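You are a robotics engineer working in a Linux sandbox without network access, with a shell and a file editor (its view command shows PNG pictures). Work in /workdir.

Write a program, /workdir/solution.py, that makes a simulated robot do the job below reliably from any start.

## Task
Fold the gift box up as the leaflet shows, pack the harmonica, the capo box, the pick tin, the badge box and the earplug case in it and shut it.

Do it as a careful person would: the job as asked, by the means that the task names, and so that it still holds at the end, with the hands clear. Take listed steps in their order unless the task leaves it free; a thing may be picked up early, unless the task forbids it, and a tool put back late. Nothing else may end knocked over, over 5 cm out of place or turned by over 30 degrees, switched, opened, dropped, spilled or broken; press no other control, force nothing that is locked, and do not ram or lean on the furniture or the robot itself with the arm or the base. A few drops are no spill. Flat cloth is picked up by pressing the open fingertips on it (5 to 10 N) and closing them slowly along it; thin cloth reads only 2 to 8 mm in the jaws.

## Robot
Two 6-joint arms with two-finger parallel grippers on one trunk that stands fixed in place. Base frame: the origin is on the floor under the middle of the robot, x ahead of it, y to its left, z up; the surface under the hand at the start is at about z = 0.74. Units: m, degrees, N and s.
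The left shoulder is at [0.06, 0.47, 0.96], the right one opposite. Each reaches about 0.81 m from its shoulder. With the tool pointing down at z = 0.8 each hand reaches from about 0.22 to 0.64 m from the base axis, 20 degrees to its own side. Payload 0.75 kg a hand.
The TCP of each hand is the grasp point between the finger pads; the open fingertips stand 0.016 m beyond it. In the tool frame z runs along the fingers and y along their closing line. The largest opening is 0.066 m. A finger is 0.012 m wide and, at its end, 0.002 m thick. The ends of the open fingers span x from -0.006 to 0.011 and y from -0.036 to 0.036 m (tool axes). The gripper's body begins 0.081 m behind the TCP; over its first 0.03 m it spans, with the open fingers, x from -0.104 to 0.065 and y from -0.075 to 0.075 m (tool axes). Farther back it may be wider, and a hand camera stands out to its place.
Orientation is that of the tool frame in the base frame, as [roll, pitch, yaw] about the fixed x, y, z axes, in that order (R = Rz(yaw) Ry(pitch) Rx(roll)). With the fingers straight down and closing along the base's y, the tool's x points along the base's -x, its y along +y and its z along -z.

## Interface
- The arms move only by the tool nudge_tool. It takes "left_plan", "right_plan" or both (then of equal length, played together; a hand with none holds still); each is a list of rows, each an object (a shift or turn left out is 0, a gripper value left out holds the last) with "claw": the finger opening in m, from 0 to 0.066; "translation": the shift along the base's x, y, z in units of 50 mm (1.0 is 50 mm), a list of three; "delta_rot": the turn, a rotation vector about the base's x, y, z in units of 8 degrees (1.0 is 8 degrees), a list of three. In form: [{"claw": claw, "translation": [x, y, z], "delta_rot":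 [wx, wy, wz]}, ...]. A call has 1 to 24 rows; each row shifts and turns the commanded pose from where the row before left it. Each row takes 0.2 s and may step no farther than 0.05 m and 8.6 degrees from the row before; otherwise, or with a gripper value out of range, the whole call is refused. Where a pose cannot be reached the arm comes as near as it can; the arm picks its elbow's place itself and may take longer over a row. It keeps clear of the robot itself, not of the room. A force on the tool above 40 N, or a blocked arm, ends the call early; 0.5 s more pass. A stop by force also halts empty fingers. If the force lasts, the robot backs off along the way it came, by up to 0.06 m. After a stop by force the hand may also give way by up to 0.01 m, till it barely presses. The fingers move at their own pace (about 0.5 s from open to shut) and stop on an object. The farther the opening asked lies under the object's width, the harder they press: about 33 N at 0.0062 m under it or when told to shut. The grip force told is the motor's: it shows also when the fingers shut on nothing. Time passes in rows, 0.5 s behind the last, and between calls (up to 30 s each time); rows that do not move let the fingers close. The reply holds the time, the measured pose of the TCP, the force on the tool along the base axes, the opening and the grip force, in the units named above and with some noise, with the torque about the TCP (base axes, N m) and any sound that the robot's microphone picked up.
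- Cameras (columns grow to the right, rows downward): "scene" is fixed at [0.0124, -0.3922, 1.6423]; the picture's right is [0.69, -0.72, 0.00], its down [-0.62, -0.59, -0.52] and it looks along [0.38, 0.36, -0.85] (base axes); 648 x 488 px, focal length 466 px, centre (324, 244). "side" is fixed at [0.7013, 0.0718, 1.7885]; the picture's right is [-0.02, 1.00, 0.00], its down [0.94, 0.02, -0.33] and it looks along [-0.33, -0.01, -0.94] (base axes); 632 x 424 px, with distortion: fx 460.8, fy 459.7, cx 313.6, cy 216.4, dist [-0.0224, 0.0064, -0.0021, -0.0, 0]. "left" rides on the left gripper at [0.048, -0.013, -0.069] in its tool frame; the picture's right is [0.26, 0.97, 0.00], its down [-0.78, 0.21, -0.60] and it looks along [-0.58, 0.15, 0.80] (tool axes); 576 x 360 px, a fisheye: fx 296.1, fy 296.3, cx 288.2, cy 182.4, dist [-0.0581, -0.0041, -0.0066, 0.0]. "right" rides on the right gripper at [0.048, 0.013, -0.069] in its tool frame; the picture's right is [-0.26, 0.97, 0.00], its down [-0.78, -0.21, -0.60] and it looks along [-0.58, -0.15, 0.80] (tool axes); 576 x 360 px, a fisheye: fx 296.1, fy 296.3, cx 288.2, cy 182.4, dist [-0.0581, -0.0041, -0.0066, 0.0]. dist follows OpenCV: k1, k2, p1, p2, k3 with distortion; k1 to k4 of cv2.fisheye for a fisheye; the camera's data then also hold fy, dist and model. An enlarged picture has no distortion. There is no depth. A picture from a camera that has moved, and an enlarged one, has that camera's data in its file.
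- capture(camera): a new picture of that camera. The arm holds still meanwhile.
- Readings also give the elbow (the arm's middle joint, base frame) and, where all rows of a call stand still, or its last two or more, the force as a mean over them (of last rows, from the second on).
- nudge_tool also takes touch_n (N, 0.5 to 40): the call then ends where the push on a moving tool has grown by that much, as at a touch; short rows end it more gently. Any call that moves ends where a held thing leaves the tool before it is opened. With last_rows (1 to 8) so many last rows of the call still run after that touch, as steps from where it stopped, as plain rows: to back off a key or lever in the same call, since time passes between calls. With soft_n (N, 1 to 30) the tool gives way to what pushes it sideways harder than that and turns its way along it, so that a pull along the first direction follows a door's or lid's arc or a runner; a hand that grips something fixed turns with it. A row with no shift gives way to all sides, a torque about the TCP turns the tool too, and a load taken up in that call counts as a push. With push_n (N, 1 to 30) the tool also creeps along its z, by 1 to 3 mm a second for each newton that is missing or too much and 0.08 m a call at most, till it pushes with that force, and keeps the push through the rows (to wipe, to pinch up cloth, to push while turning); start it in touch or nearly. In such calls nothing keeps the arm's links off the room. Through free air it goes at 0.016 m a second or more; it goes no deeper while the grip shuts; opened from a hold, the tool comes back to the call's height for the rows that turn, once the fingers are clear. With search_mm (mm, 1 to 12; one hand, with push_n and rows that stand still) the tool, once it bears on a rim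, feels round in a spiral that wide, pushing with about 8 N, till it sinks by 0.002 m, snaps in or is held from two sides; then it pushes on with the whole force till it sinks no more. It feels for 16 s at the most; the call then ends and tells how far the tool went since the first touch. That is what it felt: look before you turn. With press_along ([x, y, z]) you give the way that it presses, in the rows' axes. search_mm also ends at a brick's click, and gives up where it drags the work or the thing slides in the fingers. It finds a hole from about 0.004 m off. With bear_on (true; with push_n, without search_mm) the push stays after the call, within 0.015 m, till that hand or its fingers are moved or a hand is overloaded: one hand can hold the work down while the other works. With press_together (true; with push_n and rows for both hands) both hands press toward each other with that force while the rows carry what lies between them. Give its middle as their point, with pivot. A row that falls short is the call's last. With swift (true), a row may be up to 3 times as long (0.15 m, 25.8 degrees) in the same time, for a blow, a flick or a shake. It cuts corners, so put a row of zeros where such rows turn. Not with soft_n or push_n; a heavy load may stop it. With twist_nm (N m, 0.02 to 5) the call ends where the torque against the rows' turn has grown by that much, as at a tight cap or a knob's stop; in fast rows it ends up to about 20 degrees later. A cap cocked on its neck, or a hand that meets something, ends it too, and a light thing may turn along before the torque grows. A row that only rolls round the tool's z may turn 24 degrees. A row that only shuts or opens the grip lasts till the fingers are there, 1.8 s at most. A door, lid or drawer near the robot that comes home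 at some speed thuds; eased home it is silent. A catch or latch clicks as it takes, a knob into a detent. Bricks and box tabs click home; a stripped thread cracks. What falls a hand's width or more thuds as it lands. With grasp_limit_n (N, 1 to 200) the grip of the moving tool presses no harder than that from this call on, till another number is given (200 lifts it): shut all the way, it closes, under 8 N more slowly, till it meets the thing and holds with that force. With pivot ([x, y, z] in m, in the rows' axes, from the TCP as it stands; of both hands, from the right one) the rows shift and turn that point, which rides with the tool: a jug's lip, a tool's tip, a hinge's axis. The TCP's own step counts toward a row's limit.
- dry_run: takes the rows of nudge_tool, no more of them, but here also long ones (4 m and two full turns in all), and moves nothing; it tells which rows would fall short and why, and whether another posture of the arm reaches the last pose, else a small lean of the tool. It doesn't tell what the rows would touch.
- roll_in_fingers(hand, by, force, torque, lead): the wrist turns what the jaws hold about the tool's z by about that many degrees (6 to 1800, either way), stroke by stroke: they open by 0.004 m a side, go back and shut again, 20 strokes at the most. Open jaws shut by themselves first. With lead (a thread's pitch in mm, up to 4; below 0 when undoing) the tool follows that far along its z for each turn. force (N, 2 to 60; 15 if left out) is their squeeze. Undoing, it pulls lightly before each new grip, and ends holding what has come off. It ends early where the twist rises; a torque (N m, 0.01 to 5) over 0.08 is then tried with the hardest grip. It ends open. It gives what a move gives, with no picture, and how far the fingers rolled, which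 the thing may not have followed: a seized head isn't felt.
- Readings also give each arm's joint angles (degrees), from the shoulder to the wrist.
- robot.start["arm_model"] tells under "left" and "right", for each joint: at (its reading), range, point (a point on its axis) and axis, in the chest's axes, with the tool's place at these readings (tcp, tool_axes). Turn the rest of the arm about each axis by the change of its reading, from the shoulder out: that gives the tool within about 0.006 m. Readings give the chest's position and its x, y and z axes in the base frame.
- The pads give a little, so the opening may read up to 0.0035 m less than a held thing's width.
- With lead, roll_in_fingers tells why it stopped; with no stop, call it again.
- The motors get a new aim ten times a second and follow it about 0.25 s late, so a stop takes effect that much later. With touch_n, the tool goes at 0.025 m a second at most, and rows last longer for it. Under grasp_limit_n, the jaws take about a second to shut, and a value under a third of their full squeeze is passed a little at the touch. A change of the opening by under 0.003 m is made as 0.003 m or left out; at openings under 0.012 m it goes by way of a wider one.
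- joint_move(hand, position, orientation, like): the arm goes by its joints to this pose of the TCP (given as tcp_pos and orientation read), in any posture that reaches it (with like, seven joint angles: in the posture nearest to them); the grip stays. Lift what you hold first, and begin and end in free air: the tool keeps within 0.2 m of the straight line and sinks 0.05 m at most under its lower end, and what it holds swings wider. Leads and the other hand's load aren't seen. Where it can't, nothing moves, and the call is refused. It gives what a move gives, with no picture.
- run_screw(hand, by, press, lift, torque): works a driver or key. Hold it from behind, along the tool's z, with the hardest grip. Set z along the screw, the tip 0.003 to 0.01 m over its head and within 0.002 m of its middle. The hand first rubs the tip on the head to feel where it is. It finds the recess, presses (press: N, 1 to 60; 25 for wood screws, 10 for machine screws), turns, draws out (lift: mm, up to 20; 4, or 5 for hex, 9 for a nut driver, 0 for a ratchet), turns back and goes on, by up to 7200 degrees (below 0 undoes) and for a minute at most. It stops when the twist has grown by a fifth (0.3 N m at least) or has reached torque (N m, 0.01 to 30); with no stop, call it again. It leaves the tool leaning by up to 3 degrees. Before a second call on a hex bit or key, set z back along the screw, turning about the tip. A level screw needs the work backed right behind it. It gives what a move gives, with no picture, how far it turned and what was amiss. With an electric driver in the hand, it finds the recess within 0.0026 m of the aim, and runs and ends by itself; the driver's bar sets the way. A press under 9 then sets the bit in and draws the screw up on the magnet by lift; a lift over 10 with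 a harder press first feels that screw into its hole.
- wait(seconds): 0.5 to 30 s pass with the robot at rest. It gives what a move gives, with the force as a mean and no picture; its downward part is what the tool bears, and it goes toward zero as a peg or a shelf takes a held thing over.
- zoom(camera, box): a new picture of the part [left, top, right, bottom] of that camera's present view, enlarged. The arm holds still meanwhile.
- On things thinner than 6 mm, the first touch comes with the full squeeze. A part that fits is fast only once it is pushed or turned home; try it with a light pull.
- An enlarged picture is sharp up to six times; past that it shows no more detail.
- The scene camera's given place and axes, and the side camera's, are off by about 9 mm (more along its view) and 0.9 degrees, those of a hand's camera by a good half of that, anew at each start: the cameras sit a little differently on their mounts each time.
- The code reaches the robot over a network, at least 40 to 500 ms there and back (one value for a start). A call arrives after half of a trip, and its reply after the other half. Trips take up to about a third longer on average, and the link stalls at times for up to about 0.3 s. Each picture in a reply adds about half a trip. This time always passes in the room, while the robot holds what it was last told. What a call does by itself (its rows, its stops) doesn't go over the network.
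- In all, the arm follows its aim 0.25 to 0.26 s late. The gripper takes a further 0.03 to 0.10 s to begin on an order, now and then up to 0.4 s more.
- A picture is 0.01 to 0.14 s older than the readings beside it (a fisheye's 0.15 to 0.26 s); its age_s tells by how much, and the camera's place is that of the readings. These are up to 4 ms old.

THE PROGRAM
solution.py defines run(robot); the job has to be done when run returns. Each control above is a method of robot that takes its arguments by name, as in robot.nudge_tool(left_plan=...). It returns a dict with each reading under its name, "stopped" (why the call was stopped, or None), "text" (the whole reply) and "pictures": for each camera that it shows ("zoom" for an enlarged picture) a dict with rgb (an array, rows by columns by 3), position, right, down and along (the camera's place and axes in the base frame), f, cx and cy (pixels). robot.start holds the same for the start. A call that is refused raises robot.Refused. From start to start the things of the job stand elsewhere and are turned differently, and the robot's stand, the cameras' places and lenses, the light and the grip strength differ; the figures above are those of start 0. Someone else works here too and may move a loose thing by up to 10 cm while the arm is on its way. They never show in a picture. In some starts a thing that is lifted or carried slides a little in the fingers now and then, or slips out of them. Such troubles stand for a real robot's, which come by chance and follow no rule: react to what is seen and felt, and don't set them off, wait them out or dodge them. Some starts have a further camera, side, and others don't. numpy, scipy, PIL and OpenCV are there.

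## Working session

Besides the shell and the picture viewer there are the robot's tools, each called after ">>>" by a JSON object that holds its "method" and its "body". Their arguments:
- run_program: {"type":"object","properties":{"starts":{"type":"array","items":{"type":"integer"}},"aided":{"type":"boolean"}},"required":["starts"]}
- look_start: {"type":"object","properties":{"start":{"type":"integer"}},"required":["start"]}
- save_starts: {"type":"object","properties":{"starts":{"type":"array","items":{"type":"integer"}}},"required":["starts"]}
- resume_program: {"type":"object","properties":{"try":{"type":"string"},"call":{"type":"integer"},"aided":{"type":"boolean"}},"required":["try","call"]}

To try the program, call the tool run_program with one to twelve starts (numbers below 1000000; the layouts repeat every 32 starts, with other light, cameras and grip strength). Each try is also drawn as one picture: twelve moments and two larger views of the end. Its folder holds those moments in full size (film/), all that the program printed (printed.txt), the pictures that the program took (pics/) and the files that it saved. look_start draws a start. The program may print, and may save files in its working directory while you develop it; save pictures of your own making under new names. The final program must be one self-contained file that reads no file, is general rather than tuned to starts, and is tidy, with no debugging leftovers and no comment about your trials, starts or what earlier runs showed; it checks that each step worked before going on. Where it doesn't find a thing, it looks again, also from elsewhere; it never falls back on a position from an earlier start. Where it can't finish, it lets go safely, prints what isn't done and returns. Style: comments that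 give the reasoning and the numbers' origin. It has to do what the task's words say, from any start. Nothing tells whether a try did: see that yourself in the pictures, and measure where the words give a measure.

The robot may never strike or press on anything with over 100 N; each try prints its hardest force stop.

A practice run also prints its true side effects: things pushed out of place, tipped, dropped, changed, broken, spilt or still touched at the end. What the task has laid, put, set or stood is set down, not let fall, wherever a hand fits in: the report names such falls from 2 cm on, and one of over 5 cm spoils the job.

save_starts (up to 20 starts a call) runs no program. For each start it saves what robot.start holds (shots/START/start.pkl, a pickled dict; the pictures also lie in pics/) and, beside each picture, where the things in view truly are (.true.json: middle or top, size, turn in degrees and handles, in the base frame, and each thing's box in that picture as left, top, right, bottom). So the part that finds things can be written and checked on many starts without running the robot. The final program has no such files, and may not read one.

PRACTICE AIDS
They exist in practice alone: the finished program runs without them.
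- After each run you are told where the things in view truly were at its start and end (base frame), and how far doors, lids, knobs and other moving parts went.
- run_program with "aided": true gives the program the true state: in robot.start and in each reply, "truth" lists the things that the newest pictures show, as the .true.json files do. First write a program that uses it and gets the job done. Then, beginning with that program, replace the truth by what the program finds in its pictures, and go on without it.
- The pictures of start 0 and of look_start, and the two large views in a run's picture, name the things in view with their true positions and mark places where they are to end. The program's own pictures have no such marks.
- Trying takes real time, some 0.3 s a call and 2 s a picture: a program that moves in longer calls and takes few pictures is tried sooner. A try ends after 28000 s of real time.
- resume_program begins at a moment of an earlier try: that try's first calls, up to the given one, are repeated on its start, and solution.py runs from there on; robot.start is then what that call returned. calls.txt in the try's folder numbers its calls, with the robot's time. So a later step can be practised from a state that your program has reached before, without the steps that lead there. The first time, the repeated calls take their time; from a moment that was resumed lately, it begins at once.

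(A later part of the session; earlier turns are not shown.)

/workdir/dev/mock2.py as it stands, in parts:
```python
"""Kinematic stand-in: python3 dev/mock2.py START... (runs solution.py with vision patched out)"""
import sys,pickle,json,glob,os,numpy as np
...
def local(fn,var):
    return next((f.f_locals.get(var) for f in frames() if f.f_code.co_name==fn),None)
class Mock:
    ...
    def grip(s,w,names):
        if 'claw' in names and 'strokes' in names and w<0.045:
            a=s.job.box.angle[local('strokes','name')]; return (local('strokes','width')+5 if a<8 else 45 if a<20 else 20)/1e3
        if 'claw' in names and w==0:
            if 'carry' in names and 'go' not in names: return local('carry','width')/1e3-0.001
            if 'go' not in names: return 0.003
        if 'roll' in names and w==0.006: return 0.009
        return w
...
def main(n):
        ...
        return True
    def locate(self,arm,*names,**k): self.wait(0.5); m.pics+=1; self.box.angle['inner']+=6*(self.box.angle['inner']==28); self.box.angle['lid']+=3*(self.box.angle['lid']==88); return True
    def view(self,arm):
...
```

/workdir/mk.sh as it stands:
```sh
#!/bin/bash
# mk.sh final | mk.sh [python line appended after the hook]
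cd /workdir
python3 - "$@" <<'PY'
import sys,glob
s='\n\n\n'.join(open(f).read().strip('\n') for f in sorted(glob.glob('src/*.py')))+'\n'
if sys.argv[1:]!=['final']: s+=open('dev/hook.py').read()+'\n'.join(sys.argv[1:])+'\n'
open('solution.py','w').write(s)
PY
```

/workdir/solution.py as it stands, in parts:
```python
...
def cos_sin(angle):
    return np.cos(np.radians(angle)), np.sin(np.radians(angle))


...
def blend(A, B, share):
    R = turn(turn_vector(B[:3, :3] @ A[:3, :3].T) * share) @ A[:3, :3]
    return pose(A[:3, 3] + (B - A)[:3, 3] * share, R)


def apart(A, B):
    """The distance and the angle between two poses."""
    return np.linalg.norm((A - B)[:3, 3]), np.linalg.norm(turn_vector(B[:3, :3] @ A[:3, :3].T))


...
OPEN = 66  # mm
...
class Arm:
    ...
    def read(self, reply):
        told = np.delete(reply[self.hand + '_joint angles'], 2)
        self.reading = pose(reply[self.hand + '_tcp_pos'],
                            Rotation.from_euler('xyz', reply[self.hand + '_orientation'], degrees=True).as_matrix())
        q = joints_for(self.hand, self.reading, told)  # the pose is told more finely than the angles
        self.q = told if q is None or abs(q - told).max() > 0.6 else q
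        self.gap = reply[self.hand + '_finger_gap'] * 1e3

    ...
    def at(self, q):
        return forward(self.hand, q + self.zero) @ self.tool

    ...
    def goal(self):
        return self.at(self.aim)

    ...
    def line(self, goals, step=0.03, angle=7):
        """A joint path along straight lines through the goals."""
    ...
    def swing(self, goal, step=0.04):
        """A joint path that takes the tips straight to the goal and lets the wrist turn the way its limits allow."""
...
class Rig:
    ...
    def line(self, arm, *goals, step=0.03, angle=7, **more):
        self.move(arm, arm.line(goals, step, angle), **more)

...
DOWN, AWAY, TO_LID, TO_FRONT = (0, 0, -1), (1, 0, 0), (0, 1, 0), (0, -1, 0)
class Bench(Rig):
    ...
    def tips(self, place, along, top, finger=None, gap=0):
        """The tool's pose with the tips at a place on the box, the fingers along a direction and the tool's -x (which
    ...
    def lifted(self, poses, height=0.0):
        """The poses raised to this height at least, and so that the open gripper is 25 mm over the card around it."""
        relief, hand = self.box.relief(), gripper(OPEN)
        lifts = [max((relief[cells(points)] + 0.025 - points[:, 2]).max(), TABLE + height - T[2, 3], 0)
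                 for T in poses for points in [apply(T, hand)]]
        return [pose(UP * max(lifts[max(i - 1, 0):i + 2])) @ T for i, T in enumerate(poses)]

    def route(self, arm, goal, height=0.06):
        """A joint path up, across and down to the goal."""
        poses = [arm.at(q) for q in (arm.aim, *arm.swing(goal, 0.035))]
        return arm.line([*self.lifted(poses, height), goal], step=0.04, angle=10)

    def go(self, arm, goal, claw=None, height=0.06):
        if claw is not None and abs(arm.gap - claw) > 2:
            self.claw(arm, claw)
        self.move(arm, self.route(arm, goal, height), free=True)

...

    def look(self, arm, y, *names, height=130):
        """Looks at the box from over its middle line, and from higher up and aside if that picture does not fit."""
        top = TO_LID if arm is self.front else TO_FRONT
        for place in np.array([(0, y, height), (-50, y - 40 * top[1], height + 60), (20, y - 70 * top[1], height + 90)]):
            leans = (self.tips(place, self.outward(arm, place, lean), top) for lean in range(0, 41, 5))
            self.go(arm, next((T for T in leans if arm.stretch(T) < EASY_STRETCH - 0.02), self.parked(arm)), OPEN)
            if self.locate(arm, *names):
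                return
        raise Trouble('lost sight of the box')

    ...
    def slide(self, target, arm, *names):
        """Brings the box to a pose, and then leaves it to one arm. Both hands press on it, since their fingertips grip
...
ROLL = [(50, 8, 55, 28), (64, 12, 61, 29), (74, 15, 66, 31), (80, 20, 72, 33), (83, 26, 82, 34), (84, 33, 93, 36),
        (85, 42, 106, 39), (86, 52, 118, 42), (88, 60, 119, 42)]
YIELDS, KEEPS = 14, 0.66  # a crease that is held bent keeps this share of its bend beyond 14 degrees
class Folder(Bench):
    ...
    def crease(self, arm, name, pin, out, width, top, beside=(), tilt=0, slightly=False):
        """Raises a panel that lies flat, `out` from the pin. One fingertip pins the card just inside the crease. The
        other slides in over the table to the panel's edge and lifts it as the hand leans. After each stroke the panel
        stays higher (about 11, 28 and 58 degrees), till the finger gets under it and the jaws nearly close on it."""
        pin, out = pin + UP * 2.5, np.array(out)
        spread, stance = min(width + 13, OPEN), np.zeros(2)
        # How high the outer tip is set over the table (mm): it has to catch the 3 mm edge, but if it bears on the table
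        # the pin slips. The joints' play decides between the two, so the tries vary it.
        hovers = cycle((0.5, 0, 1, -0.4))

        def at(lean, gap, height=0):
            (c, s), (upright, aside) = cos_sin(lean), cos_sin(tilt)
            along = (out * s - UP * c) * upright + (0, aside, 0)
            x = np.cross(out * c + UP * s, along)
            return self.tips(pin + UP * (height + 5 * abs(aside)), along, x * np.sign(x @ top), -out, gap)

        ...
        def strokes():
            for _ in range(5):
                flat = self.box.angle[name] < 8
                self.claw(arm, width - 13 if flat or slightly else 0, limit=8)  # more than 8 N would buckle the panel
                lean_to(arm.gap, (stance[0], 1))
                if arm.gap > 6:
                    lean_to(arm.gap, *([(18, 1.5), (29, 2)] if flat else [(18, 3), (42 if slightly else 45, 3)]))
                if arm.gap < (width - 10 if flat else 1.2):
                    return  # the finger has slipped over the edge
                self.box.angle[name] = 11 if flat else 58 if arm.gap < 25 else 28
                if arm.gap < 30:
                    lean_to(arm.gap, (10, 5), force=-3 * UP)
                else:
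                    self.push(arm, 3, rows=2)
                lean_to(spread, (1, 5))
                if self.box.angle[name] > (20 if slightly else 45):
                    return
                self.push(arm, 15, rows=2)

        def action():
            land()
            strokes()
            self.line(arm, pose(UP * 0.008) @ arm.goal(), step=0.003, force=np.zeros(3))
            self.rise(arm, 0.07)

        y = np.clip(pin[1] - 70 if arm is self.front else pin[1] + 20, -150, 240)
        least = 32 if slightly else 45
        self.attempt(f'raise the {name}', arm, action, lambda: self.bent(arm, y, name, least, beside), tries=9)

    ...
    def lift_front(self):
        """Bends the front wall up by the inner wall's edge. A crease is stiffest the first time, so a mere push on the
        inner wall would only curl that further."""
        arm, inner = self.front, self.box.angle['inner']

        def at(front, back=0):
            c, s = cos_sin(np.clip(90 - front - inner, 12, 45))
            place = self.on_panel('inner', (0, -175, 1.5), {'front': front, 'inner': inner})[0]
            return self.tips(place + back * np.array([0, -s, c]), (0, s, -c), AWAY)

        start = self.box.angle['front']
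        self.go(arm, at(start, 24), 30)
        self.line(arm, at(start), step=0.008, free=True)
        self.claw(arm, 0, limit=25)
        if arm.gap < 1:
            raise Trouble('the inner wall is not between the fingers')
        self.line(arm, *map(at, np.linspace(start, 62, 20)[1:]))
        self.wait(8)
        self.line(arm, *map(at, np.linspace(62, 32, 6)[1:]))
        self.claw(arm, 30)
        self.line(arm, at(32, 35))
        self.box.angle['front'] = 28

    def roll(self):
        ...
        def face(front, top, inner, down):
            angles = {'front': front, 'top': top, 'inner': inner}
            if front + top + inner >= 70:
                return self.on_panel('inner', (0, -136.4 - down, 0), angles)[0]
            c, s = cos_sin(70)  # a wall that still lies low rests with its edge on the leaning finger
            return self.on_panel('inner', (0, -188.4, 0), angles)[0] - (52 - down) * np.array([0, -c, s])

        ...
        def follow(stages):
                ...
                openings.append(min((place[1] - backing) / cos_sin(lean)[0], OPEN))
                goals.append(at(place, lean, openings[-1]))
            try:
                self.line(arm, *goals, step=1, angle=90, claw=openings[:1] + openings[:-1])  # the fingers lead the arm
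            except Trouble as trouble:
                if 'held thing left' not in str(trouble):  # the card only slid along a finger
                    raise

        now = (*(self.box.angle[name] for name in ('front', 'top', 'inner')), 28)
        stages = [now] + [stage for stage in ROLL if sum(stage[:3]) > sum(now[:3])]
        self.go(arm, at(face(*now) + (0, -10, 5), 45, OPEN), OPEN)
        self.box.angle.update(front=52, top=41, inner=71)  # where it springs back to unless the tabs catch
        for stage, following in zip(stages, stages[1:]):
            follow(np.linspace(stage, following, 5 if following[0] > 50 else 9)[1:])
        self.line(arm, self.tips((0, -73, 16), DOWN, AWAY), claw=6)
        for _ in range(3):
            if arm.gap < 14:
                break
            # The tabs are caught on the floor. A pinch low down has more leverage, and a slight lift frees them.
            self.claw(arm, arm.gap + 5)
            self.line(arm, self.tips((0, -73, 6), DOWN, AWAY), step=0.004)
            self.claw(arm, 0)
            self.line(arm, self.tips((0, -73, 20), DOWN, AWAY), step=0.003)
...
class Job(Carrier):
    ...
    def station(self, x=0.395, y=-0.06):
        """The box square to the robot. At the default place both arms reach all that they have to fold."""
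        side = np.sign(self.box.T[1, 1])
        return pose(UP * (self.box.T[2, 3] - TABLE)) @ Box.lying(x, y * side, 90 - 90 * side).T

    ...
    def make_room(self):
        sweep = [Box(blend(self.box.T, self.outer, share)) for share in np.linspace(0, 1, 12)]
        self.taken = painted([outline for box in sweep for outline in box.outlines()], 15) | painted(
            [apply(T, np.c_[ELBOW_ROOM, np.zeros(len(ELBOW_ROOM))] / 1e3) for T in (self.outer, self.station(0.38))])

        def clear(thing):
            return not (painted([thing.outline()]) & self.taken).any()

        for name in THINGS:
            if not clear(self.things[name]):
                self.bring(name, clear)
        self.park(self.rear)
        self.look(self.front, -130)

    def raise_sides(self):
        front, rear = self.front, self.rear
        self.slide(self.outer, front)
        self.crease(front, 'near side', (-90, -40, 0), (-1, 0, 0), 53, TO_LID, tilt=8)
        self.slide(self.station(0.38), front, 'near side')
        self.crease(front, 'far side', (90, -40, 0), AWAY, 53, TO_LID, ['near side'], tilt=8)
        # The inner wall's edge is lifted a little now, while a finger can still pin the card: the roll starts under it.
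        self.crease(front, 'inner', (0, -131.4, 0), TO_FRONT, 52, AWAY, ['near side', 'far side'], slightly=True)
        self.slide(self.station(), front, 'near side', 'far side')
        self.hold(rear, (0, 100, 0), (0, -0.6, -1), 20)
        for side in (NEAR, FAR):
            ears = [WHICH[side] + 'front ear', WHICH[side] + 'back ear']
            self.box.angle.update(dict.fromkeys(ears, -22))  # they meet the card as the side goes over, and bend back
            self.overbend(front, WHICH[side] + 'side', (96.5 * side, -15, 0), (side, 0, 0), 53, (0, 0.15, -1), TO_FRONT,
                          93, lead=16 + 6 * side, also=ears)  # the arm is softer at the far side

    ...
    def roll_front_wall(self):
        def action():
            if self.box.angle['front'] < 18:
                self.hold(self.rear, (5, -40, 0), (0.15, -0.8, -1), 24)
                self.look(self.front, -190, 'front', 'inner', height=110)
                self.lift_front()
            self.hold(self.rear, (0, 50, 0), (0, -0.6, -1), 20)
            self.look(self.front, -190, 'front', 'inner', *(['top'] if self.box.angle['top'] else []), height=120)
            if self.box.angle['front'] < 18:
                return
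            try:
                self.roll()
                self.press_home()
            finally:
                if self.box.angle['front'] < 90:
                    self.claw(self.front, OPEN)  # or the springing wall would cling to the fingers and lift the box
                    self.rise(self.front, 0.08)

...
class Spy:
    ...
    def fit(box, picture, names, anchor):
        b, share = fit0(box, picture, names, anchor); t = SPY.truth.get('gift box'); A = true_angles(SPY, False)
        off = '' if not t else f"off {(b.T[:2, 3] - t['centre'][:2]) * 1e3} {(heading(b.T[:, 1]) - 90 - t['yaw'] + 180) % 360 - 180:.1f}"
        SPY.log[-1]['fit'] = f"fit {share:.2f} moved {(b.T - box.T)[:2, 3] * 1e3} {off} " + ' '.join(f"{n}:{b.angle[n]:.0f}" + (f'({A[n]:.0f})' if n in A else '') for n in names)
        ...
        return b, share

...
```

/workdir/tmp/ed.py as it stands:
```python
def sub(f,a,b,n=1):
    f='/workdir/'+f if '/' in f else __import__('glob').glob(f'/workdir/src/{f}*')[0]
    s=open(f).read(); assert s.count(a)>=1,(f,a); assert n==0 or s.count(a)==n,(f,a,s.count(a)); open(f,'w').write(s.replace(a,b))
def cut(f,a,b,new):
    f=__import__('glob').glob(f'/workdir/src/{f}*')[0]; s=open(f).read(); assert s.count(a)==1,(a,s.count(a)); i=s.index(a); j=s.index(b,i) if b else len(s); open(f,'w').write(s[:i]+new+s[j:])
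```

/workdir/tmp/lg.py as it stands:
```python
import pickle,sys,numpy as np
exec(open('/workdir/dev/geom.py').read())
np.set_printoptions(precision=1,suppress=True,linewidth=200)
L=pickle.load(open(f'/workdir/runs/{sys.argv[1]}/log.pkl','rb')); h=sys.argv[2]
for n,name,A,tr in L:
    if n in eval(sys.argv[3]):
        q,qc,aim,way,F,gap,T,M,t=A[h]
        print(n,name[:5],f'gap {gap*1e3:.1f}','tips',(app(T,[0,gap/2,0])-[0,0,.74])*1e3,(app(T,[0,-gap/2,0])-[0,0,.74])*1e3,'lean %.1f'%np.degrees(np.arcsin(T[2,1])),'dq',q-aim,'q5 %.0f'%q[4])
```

```bash
cd /workdir && python3 - <<'PY'
exec(open('/workdir/tmp/ed.py').read())
sub('e','''    def look(self, arm, y, *names, height=130):
        """Looks at the box from over its middle line, and from higher up and aside if that picture does not fit."""
        top = TO_LID if arm is self.front else TO_FRONT
        for place in np.array([(0, y, height), (-50, y - 40 * top[1], height + 60), (20, y - 70 * top[1], height + 90)]):''','''    def look(self, arm, y, *names, top=None):
        """Looks at the box from over its middle line, and from higher up and aside if that picture does not fit."""
        top, back = top or (TO_LID if arm is self.front else TO_FRONT), -1 if arm is self.front else 1
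        for place in np.array([(0, y, 130), (-50, y + 40 * back, 190), (20, y + 70 * back, 220)]):''')
sub('e','''        """A joint path up, across and down to the goal."""
        poses = [arm.at(q) for q in (arm.aim, *arm.swing(goal, 0.035))]
        return arm.line([*self.lifted(poses, height), goal], step=0.04, angle=10)''','''        """A joint path up, across and down to the goal. It goes down at half speed, since a stop comes 0.25 s late."""
        poses = self.lifted([arm.at(q) for q in (arm.aim, *arm.swing(goal, 0.035))], height)
        rows = int(apart(poses[-1], goal)[0] / 0.02) + 1
        return arm.line(poses + [blend(poses[-1], goal, (i + 1) / rows) for i in range(rows)], step=0.04, angle=10)''')
sub('f',"self.box.angle[name] = 11 if flat else 58 if arm.gap < 25 else 28","self.box.angle[name] = 11 if flat else 58 if arm.gap < 25 else self.box.angle[name] + 7")
sub('f',"if self.box.angle[name] > (20 if slightly else 45):","if self.box.angle[name] >= least:")
sub('f',"        least = 32 if slightly else 45\n","")
sub('f',"        spread, stance = min(width + 13, OPEN), np.zeros(2)\n","        spread, stance, least = min(width + 13, OPEN), np.zeros(2), 32 if slightly else 45\n")
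cut('f',"        now = (*(self.box.angle[name] for name in ('front', 'top', 'inner')), 28)","        self.line(arm, self.tips((0, -73, 16), DOWN, AWAY), claw=6)",'''        names = 'front', 'top', 'inner'
        now = (*(self.box.angle[name] for name in names), 28)
        stages = [now] + [stage for stage in ROLL if sum(stage[:3]) > sum(now[:3])]
        c, s = cos_sin(sum(now[:3]))
        self.go(arm, at(face(*now) + 26 * np.array([0, -s, max(-c, 0)]), 45, OPEN), OPEN)
        self.line(arm, at(face(*now) + 5 * np.array([0, -s, max(-c, 0)]), 45, OPEN), step=0.008, free=True)
        for stage, following in zip(stages, stages[1:]):
            for name, angle in zip(names, following):  # where it springs back to unless the tabs catch
                self.box.angle[name] = max(self.box.angle[name], KEEPS * (angle - YIELDS))
            follow(np.linspace(stage, following, 9 if stage is now else 5)[1:])
''')
sub('f',"self.box.angle['front'] = 28","self.box.angle.update(front=34, inner=inner - 4)")
sub('h',"self.look(self.front, -190, 'front', 'inner', height=110)","self.look(self.front, -170, 'inner')")
sub('h',"self.look(self.front, -190, 'front', 'inner', *(['top'] if self.box.angle['top'] else []), height=120)","# Seen from behind, the wall stands out against the table.\n            self.look(self.front, -110, 'front', 'inner', *(['top'] if self.box.angle['top'] else []), top=TO_FRONT)")
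sub('h',"self.slide(self.station(0.38), front, 'near side')","self.slide(self.station(0.355), front, 'near side')")
sub('h',"(self.outer, self.station(0.38))","(self.outer, self.station(0.37))")
sub('dev/mock2.py',"self.box.angle['inner']+=6*(self.box.angle['inner']==28); ","")
sub('dev/mock2.py',"45 if a<20 else 20)/1e3","45 if a<20 or local('strokes','slightly') else 20)/1e3")
PY
./mk.sh "RESUME=('068_start20',4,5)"; cp solution.py tmp/s.py; ./mk.sh;  python3 dev/mock2.py 0 | grep  "roll_\|raise_s\|DONE\|TROUB" | cut -c1-330 | head -18; cp tmp/s.py solution.py
```

```text
near wing drop 13.4 got 13.3; far wing drop 7.0 got 7.3; flap drop 12.7 got 12.7; harm>box:16 capo>box:inf capo:inf PULL capo>box:27 pick>box:16 badg>box:12 earp>box:3 DONE 680
     raise_sides/crease/land {'rbar-platform': 5}
     raise_sides/crease/strokes {'rbar-platform': 5, 'rbar-table': -2}
     raise_sides/overbend/go {'right r': -579}
     raise_sides/overbend {'right r': -570}
     roll_front_wall/hold/go {'Lbar-Rd405': 27}
     roll_front_wall/hold/push {'ld405-far side': 2, 'lbar-table': -2, 'lfish-table': 6}
     roll_front_wall/hold/rise {'lbar-table': -1, 'lfish-table': 7, 'ld405-far side': 4, 'ld405-far back ear': 7}
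     roll_front_wall/roll/follow {'rfish-near tab': 3, 'rfish-inner': 6, 'Lbar-Rbar': 27}
     roll_front_wall/roll {'rfish-inner': 6, 'rfish-near tab': 5}
     roll_front_wall/press_home {'Lfinger-Rbar': 28, 'Ld405-Rwrist': 21, 'Ld405-Rmotor': 20, 'Ld405-Rforearm': 27, 'Lfinger-Rfish': 20}
     roll_front_wall/press_home/push {'Lfinger-Rfish': 24, 'Lbar-Rfish': 18, 'lbar-platform': 4, 'lfish-near side': 4}
     roll_front_wall/press_home/claw {'Lfinger-Rfish': 23}
     roll_front_wall/press_home/rise {'Lbar-Rfish': 19, 'lbar-platform': 5, 'lfish-near side': 7, 'Lfinger-Rfish': 23}
```

>>> {"method": "resume_program", "body": {"try": "068_start20", "call": 399, "aided": true}}

```text
start 20: the program ran to its end; ended at 914 s after 57 calls; force stops 0; side effects: none; picture: runs/069_start20/film.png
truly, at the start (base frame, m): gift box middle [0.398, -0.081, 0.741], turned 169.0 degrees; harmonica middle [0.535, -0.384, 0.75], turned -123.0 degrees; gift box inside top [0.397, -0.083, 0.743], turned 169.0 degrees; capo box middle [0.502, -0.543, 0.75], turned -59.0 degrees; pick tin middle [0.335, -0.491, 0.749], turned 43.0 degrees; badge box middle [0.404, 0.256, 0.749], turned -165.0 degrees; earplug case middle [0.442, 0.389, 0.75], turned -57.0 degrees; gift box right front ear middle [0.297, 0.044, 0.741], turned to -0.0 degrees (shut 90.0, open 0.0); gift box front wall middle [0.418, 0.02, 0.741], turned to -0.0 degrees (shut 90.0, open 0.0); gift box wall top middle [0.424, 0.049, 0.741], turned to -0.0 degrees (shut 90.0, open 0.0); gift box inner wall middle [0.43, 0.078, 0.741], turned to -0.0 degrees (shut 90.0, open 0.0); gift box right side middle [0.277, -0.057, 0.741], turned to 0.0 degrees (shut 90.0, open 0.0); gift box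 lid flap middle [0.339, -0.37, 0.741], turned to 0.0 degrees (shut 90.0, open 0.0); gift box left front ear middle [0.539, -0.005, 0.741], turned to -0.0 degrees (shut 90.0, open 0.0); gift box right back ear middle [0.257, -0.157, 0.741], turned to 0.0 degrees (shut 90.0, open 0.0); gift box lid middle [0.358, -0.278, 0.741], turned to 0.0 degrees (shut 90.0, open 0.0)
truly, at the end (base frame, m): gift box middle [0.388, 0.049, 0.742], turned 178.0 degrees; harmonica middle [0.535, -0.384, 0.75], turned -123.0 degrees; gift box inside top [0.388, 0.047, 0.743], turned 178.0 degrees; capo box middle [0.502, -0.543, 0.75], turned -59.0 degrees; pick tin middle [0.335, -0.491, 0.749], turned 43.0 degrees; badge box middle [0.519, 0.302, 0.749], turned -178.0 degrees; earplug case middle [0.439, 0.443, 0.75], turned -49.0 degrees; gift box front wall middle [0.391, 0.126, 0.768], turned to 89.5 degrees (shut 90.0, open 0.0); gift box inner wall middle [0.391, 0.119, 0.768], turned to 89.0 degrees (shut 90.0, open 0.0); gift box wall top middle [0.391, 0.123, 0.795], turned to 90.2 degrees (shut 90.0, open 0.0); gift box left front ear middle [0.458, 0.12, 0.768], turned to 89.6 degrees (shut 90.0, open 0.0); gift box right front ear middle [0.324, 0.125, 0.768], turned to 89.6 degrees (shut 90.0, open 0.0); gift box right side middle [0.292, 0.053, 0.768], turned to 89.4 degrees (shut 90.0, open 0.0); gift box left side middle [0.485, 0.046, 0.768], turned to 89.4 degrees (shut 90.0, open 0.0); gift box right back ear middle [0.273, -0.045, 0.768], turned to -29.6 degrees (shut 90.0, open 0.0); gift box back wall middle [0.384, -0.054, 0.741], turned to -0.0 degrees (shut 90.0, open 0.0)
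truly, parts that move: gift box right front ear turns from 90 (shut) to 0 (open) degrees: -0 at the start, -65.8 to 142.8 on the way, 89.6 at the end; gift box front wall turns from 90 (shut) to 0 (open) degrees: -0 at the start, -0.1 to 90.6 on the way, 89.5 at the end; gift box wall top turns from 90 (shut) to 0 (open) degrees: -0 at the start, -2.4 to 91.4 on the way, 90.2 at the end; gift box inner wall turns from 90 (shut) to 0 (open) degrees: -0 at the start, -0 to 127.4 on the way, 89 at the end; gift box right side turns from 90 (shut) to 0 (open) degrees: 0 at the start, 0 to 158.5 on the way, 89.4 at the end; gift box lid flap turns from 90 (shut) to 0 (open) degrees: 0 at the start, 0 to 0 on the way, 0 at the end; gift box left front ear turns from 90 (shut) to 0 (open) degrees: -0 at the start, -71.1 to 144.7 on the way, 89.6 at the end; gift box right back ear turns from 90 (shut) to 0 (open) degrees: 0 at the start, -66.1 to 0 on the way, -29.6 at the end
[4@399] 449 !! ['heard: click, click']
DONE 456
```

```bash
cd /workdir; python3 lg.py 069 399 470 | cut -c1-190 | sed 's/roll_front_wall\///'
```

```text
/workdir/runs/069_start20 400 456
400 hold/rise r[-0 101 15] e[-2 0 -7] g0 near front ear:84 inner:35 near back ear:-30 far back ear:-40 far side:92 <gift 393 57 742 179 0> 
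401 hold/go r[8 -42 18] e[3 2 6] g0 near side:87 far front ear:81 
402 hold r[7 -43 4] e[2 3 2] g0  
403 hold/push r[7 -43 3] e[2 3 1] g0  
404 go l[2 -168 130] e[2 -2 0] g66  
405 wait  
406 roll_front_wall  fit 0.83 moved [-0.9 -3.2] off [ 2.4 -2.3] -1.1 inner:38(35)
407 go/claw l[2 -172 130] e[2 -2 -0] g30  
408 lift_front/go l[4 -181 44] e[4 -3 2] g30  
409 lift_front l[1 -167 25] e[1 0 -0] g30  
410 lift_front/claw l[2 -165 25] e[2 -2 -0] g2 inner:41 
411 lift_front l[2 -104 95] e[3 6 2] g2 near front ear:87 front:68 inner:16 far front ear:87 far side:87 
412 lift_front/wait front:71 top:-2 inner:14 
413 lift_front l[2 -139 70] e[2 -2 -0] g2 near front ear:84 front:33 top:1 inner:37 
414 lift_front/claw l[2 -139 69] e[2 -1 -0] g30 inner:34 
415 lift_front l[-1 -152 101] e[-1 -0 -2] g30  
416 hold/rise r[4 -43 13] e[-2 -0 -9] g0  <gift 389 52 742 179 0> 
417 hold/go r[3 49 15] e[3 0 3] g0  
418 hold r[4 49 4] e[5 1 2] g0  
419 hold/push r[5 48 3] e[5 2 1] g0  
420 go/claw l[-0 -152 103] e[-0 0 0] g66  
421 go l[1 -111 130] e[1 1 -0] g66  
422 wait  
423 roll_front_wall  fit 0.99 moved [-5.9 -4.7] off [-0.5 -4. ] -1.1 front:32(33) inner:37(34)
424 roll/go l[4 -186 35] e[4 -2 0] g66  
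425 roll l[-0 -168 34] e[-0 -0 -1] g66  
426 roll/follow l[1 -126 54] e[1 2 -1] g55 front:61 
427 roll/follow l[2 -100 60] e[2 2 1] g52 near front ear:88 front:78 top:3 inner:39 
428 roll/follow l[3 -81 58] e[3 1 0] g48 near front ear:90 front:90 inner:43 far front ear:90 
429 roll/follow l[5 -70 53] e[5 1 3] g45 top:11 inner:62 
430 roll/follow l[6 -66 48] e[6 -0 6] g48 top:14 inner:76 
431 roll/follow l[6 -64 43] e[6 -1 6] g42 inner:99 
432 roll/follow l[3 -64 35] e[3 -1 6] g29 top:11 inner:127 
433 roll/follow l[4 -68 29] e[4 -3 10] g20 top:29 
434 roll/follow l[4 -71 26] e[4 -3 9] g13 top:46 inner:124 
435 roll l[4 -73 24] e[4 0 8] g9 top:55 
436 roll l[5 -73 22] e[5 0 15] g9 top:59 inner:120 
437 press_home l[5 -74 19] e[2 1 7] g8  
438 press_home/rise r[8 46 78] e[2 -1 -4] g0  
439 press_home r[-73 -51 93] e[2 2 4] g0  
440 press_home r[-63 -71 71] e[2 2 4] g0  
441 press_home/settle r[-63 -71 68] e[2 2 1] g0  
442 press_home/settle r[-64 -69 66] e[1 0 -1] g0  
443 press_home r[-64 -69 60] e[1 -0 1] g0  
444 press_home/push r[-64 -69 58] e[1 0 -1] g0 top:61 inner:118 
445 press_home/claw l[5 -71 19] e[2 -2 7] g8  
446 press_home/claw l[5 -71 19] e[2 -2 7] g13 top:68 inner:107 
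447 press_home/claw l[5 -71 19] e[2 -2 7] g8 top:71 
448 press_home/claw l[5 -71 19] e[2 -2 7] g13 top:79 inner:100 
449 press_home/claw l[5 -71 19] e[2 -2 7] g8  <gift 388 49 742 178 0>  heard: click, click
450 press_home/claw l[5 -71 19] e[2 -2 7] g13  
451 press_home/push r[-65 -66 56] e[0 -2 -3] g0 top:82 inner:97 near side:89 far side:89 
452 press_home/wait top:90 inner:91 
453 press_home/push r[-65 -66 55] e[0 -3 -4] g0  
454 press_home/wait  
455 press_home/rise r[-65 -65 63] e[-0 -4 -6] g0  
456 press_home r[-94 -9 118] e[1 0 -1] g0  
```

```bash
cd /workdir && ls && wc -l src/* && cat mk.sh && cat dev/hook.py
```

```text
dev
lg.py
mk.sh
mockall.sh
mont.py
pics
runs
shots
solution.py
src
start0
t.sh
tmp
  254 src/a_geometry.py
  242 src/b_motion.py
  312 src/c_blank.py
   90 src/d_things.py
  228 src/e_bench.py
  397 src/f_folds.py
  176 src/g_carry.py
  187 src/h_job.py
 1886 total
#!/bin/bash
# mk.sh final | mk.sh [python line appended after the hook]
cd /workdir
python3 - "$@" <<'PY'
import sys,glob
s='\n\n\n'.join(open(f).read().strip('\n') for f in sorted(glob.glob('src/*.py')))+'\n'
if sys.argv[1:]!=['final']: s+=open('dev/hook.py').read()+'\n'.join(sys.argv[1:])+'\n'
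open('solution.py','w').write(s)
PY


# ================================================================================================ development hook
import pickle, io, sys, traceback
np.set_printoptions(precision=1, suppress=True, linewidth=200)
RESUME = None
QUIET = False


class Spy:
    def __init__(s, robot):
        s.robot, s.start, s.Refused, s.n, s.truth, s.log, s.said = robot, robot.start, robot.Refused, 0, {}, [], {}
        s.note(robot.start)

    def note(s, r):
        for t in r.get('truth', []):
            s.truth[t['name']] = dict(t, n=s.n)

    def __getattr__(s, name):
        def call(**kw):
            r = getattr(s.robot, name)(**kw)
            s.n += 1
            s.note(r)
            odd = [l[:330 if 'reach' in l else 60] for l in r['text'].split('\n') if l and not l.startswith(('left_', 'right_', 'time', 'chest', 'taken', 'left joints', 'right joints')) and 'times; it has' not in l and 'stops so far' not in l]
            if odd:
                print(s.n, '!!', odd)
            f, stack = sys._getframe(1), []
            while f:
                if f.f_code.co_name not in ('call', 'play', 'move', 'wrapped', '<lambda>', 'attempt'):
                    stack.append(f'{f.f_code.co_name}:{f.f_lineno}')
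                if f.f_code.co_name == 'run': break
                f = f.f_back
            s.log.append(dict(n=s.n, name=name, stack=stack[:-1], time=r.get('time'), text=odd, truth=r.get('truth'), F={h: r.get(h + '_contact_force') for h in SIDE}))
            return r
        return call


def dump(job):
    class P(pickle.Pickler):
        def persistent_id(s, o):
            if o is job.robot: return 'robot'
            if isinstance(o, type) and globals().get(o.__name__) is o and o.__name__ in ('Job', 'Arm', 'Box', 'Thing'): return o.__name__
    f = io.BytesIO(); P(f).dump((job, job.robot.n, job.robot.truth)); import zlib; return zlib.compress(f.getvalue(), 1)


def load(data, spy):
    import zlib
    class U(pickle.Unpickler):
        def persistent_load(s, o): return spy if o == 'robot' else globals()[o]
    job, spy.n, spy.truth = U(io.BytesIO(zlib.decompress(data))).load()
    return job


def true_angles(spy, fresh=True):
    swap = {'left': 'near', 'right': 'far'}
    if abs(spy.truth.get('gift box', {}).get('yaw', 0)) > 90: swap = {'left': 'far', 'right': 'near'}
    out = {}
    for n, t in spy.truth.items():
        if 'now' in t and (t['n'] == spy.n or not fresh):
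            w = [swap.get(x, x) for x in n[9:].split() if x != 'wall']
            out[' '.join(x for x in w if x != 'lid' or len(w) == 1)] = t['now']
    return out


def spy_on():
    call0, fit0, find0 = Rig.call, fit_box, find_thing

    def call(self, name, **kw):
        try:
            return call0(self, name, **kw)
        finally:
            L = self.robot.log
            if L and 'arms' not in L[-1] and getattr(self, 'box', None):
                L[-1]['arms'] = {h: dict(at=self.local(a.now()[:3, 3]), err=(a.now() - a.goal())[:3, 3] * 1e3, gap=a.gap, force=a.force, q=a.q, T=a.now(), cam=forward(h, a.q + a.zero) @ a.camera) for h, a in self.arms.items()}
                L[-1]['box'] = (self.box.T, dict(self.box.angle)); L[-1]['hands'] = [k[:-5] for k in kw if k.endswith('_plan')]; L[-1]['angles'] = true_angles(self.robot)
    Rig.call = call

    def fit(box, picture, names, anchor):
        b, share = fit0(box, picture, names, anchor); t = SPY.truth.get('gift box'); A = true_angles(SPY, False)
        off = '' if not t else f"off {(b.T[:2, 3] - t['centre'][:2]) * 1e3} {(heading(b.T[:, 1]) - 90 - t['yaw'] + 180) % 360 - 180:.1f}"
        SPY.log[-1]['fit'] = f"fit {share:.2f} moved {(b.T - box.T)[:2, 3] * 1e3} {off} " + ' '.join(f"{n}:{b.angle[n]:.0f}" + (f'({A[n]:.0f})' if n in A else '') for n in names)
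        if share <= 0.6: print(SPY.n, SPY.log[-1]['fit'])
        return b, share

    def find(picture, name, *a, **k):
        thing, q = find0(picture, name, *a, **k); t = SPY.truth.get(name)
        off = '' if not t else f"off {(thing.xy - t['centre'][:2]) * 1e3} {(thing.yaw - t['yaw'] + 90) % 180 - 90:.0f}"
        SPY.log[-1]['fit'] = SPY.log[-1].get('fit', '') + f" | {name} {q:.2f} " + (f"{thing.xy * 1e3} {off}" if q > 0.3 else '')
        return thing, q
    globals().update(fit_box=fit, find_thing=find)


def run(robot):
    global SPY
    SPY = spy = Spy(robot); spy_on(); states = {}
    if RESUME:
        saved = pickle.load(open(f'/workdir/runs/{RESUME[0]}/states.pkl', 'rb')); first = RESUME[1]
        job = load(saved[first][1], spy)
        if type(robot).__name__ == 'Mock': robot.adopt(job)
    else:
        job, first = Job(spy), 0
    if type(robot).__name__ == 'Mock': robot.job = job
    try:
        for i, (what, step) in enumerate(job.steps()):
            if first <= i < (RESUME[2] if RESUME and len(RESUME) > 2 else globals().get('LAST', 99)):
                states[i] = (spy.n, dump(job)); QUIET or print(f'[{i}@{spy.n}]', end=' ')
                step()
        states[i + 1] = (spy.n, dump(job))
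        print('DONE', spy.n)
    except Trouble as e:
        print('TROUBLE', what, spy.n, e)
    except Exception:
        print(traceback.format_exc()[-900:])
    finally:
        pickle.dump(states, open('states.pkl', 'wb')); pickle.dump(spy.log, open('log.pkl', 'wb'))
```

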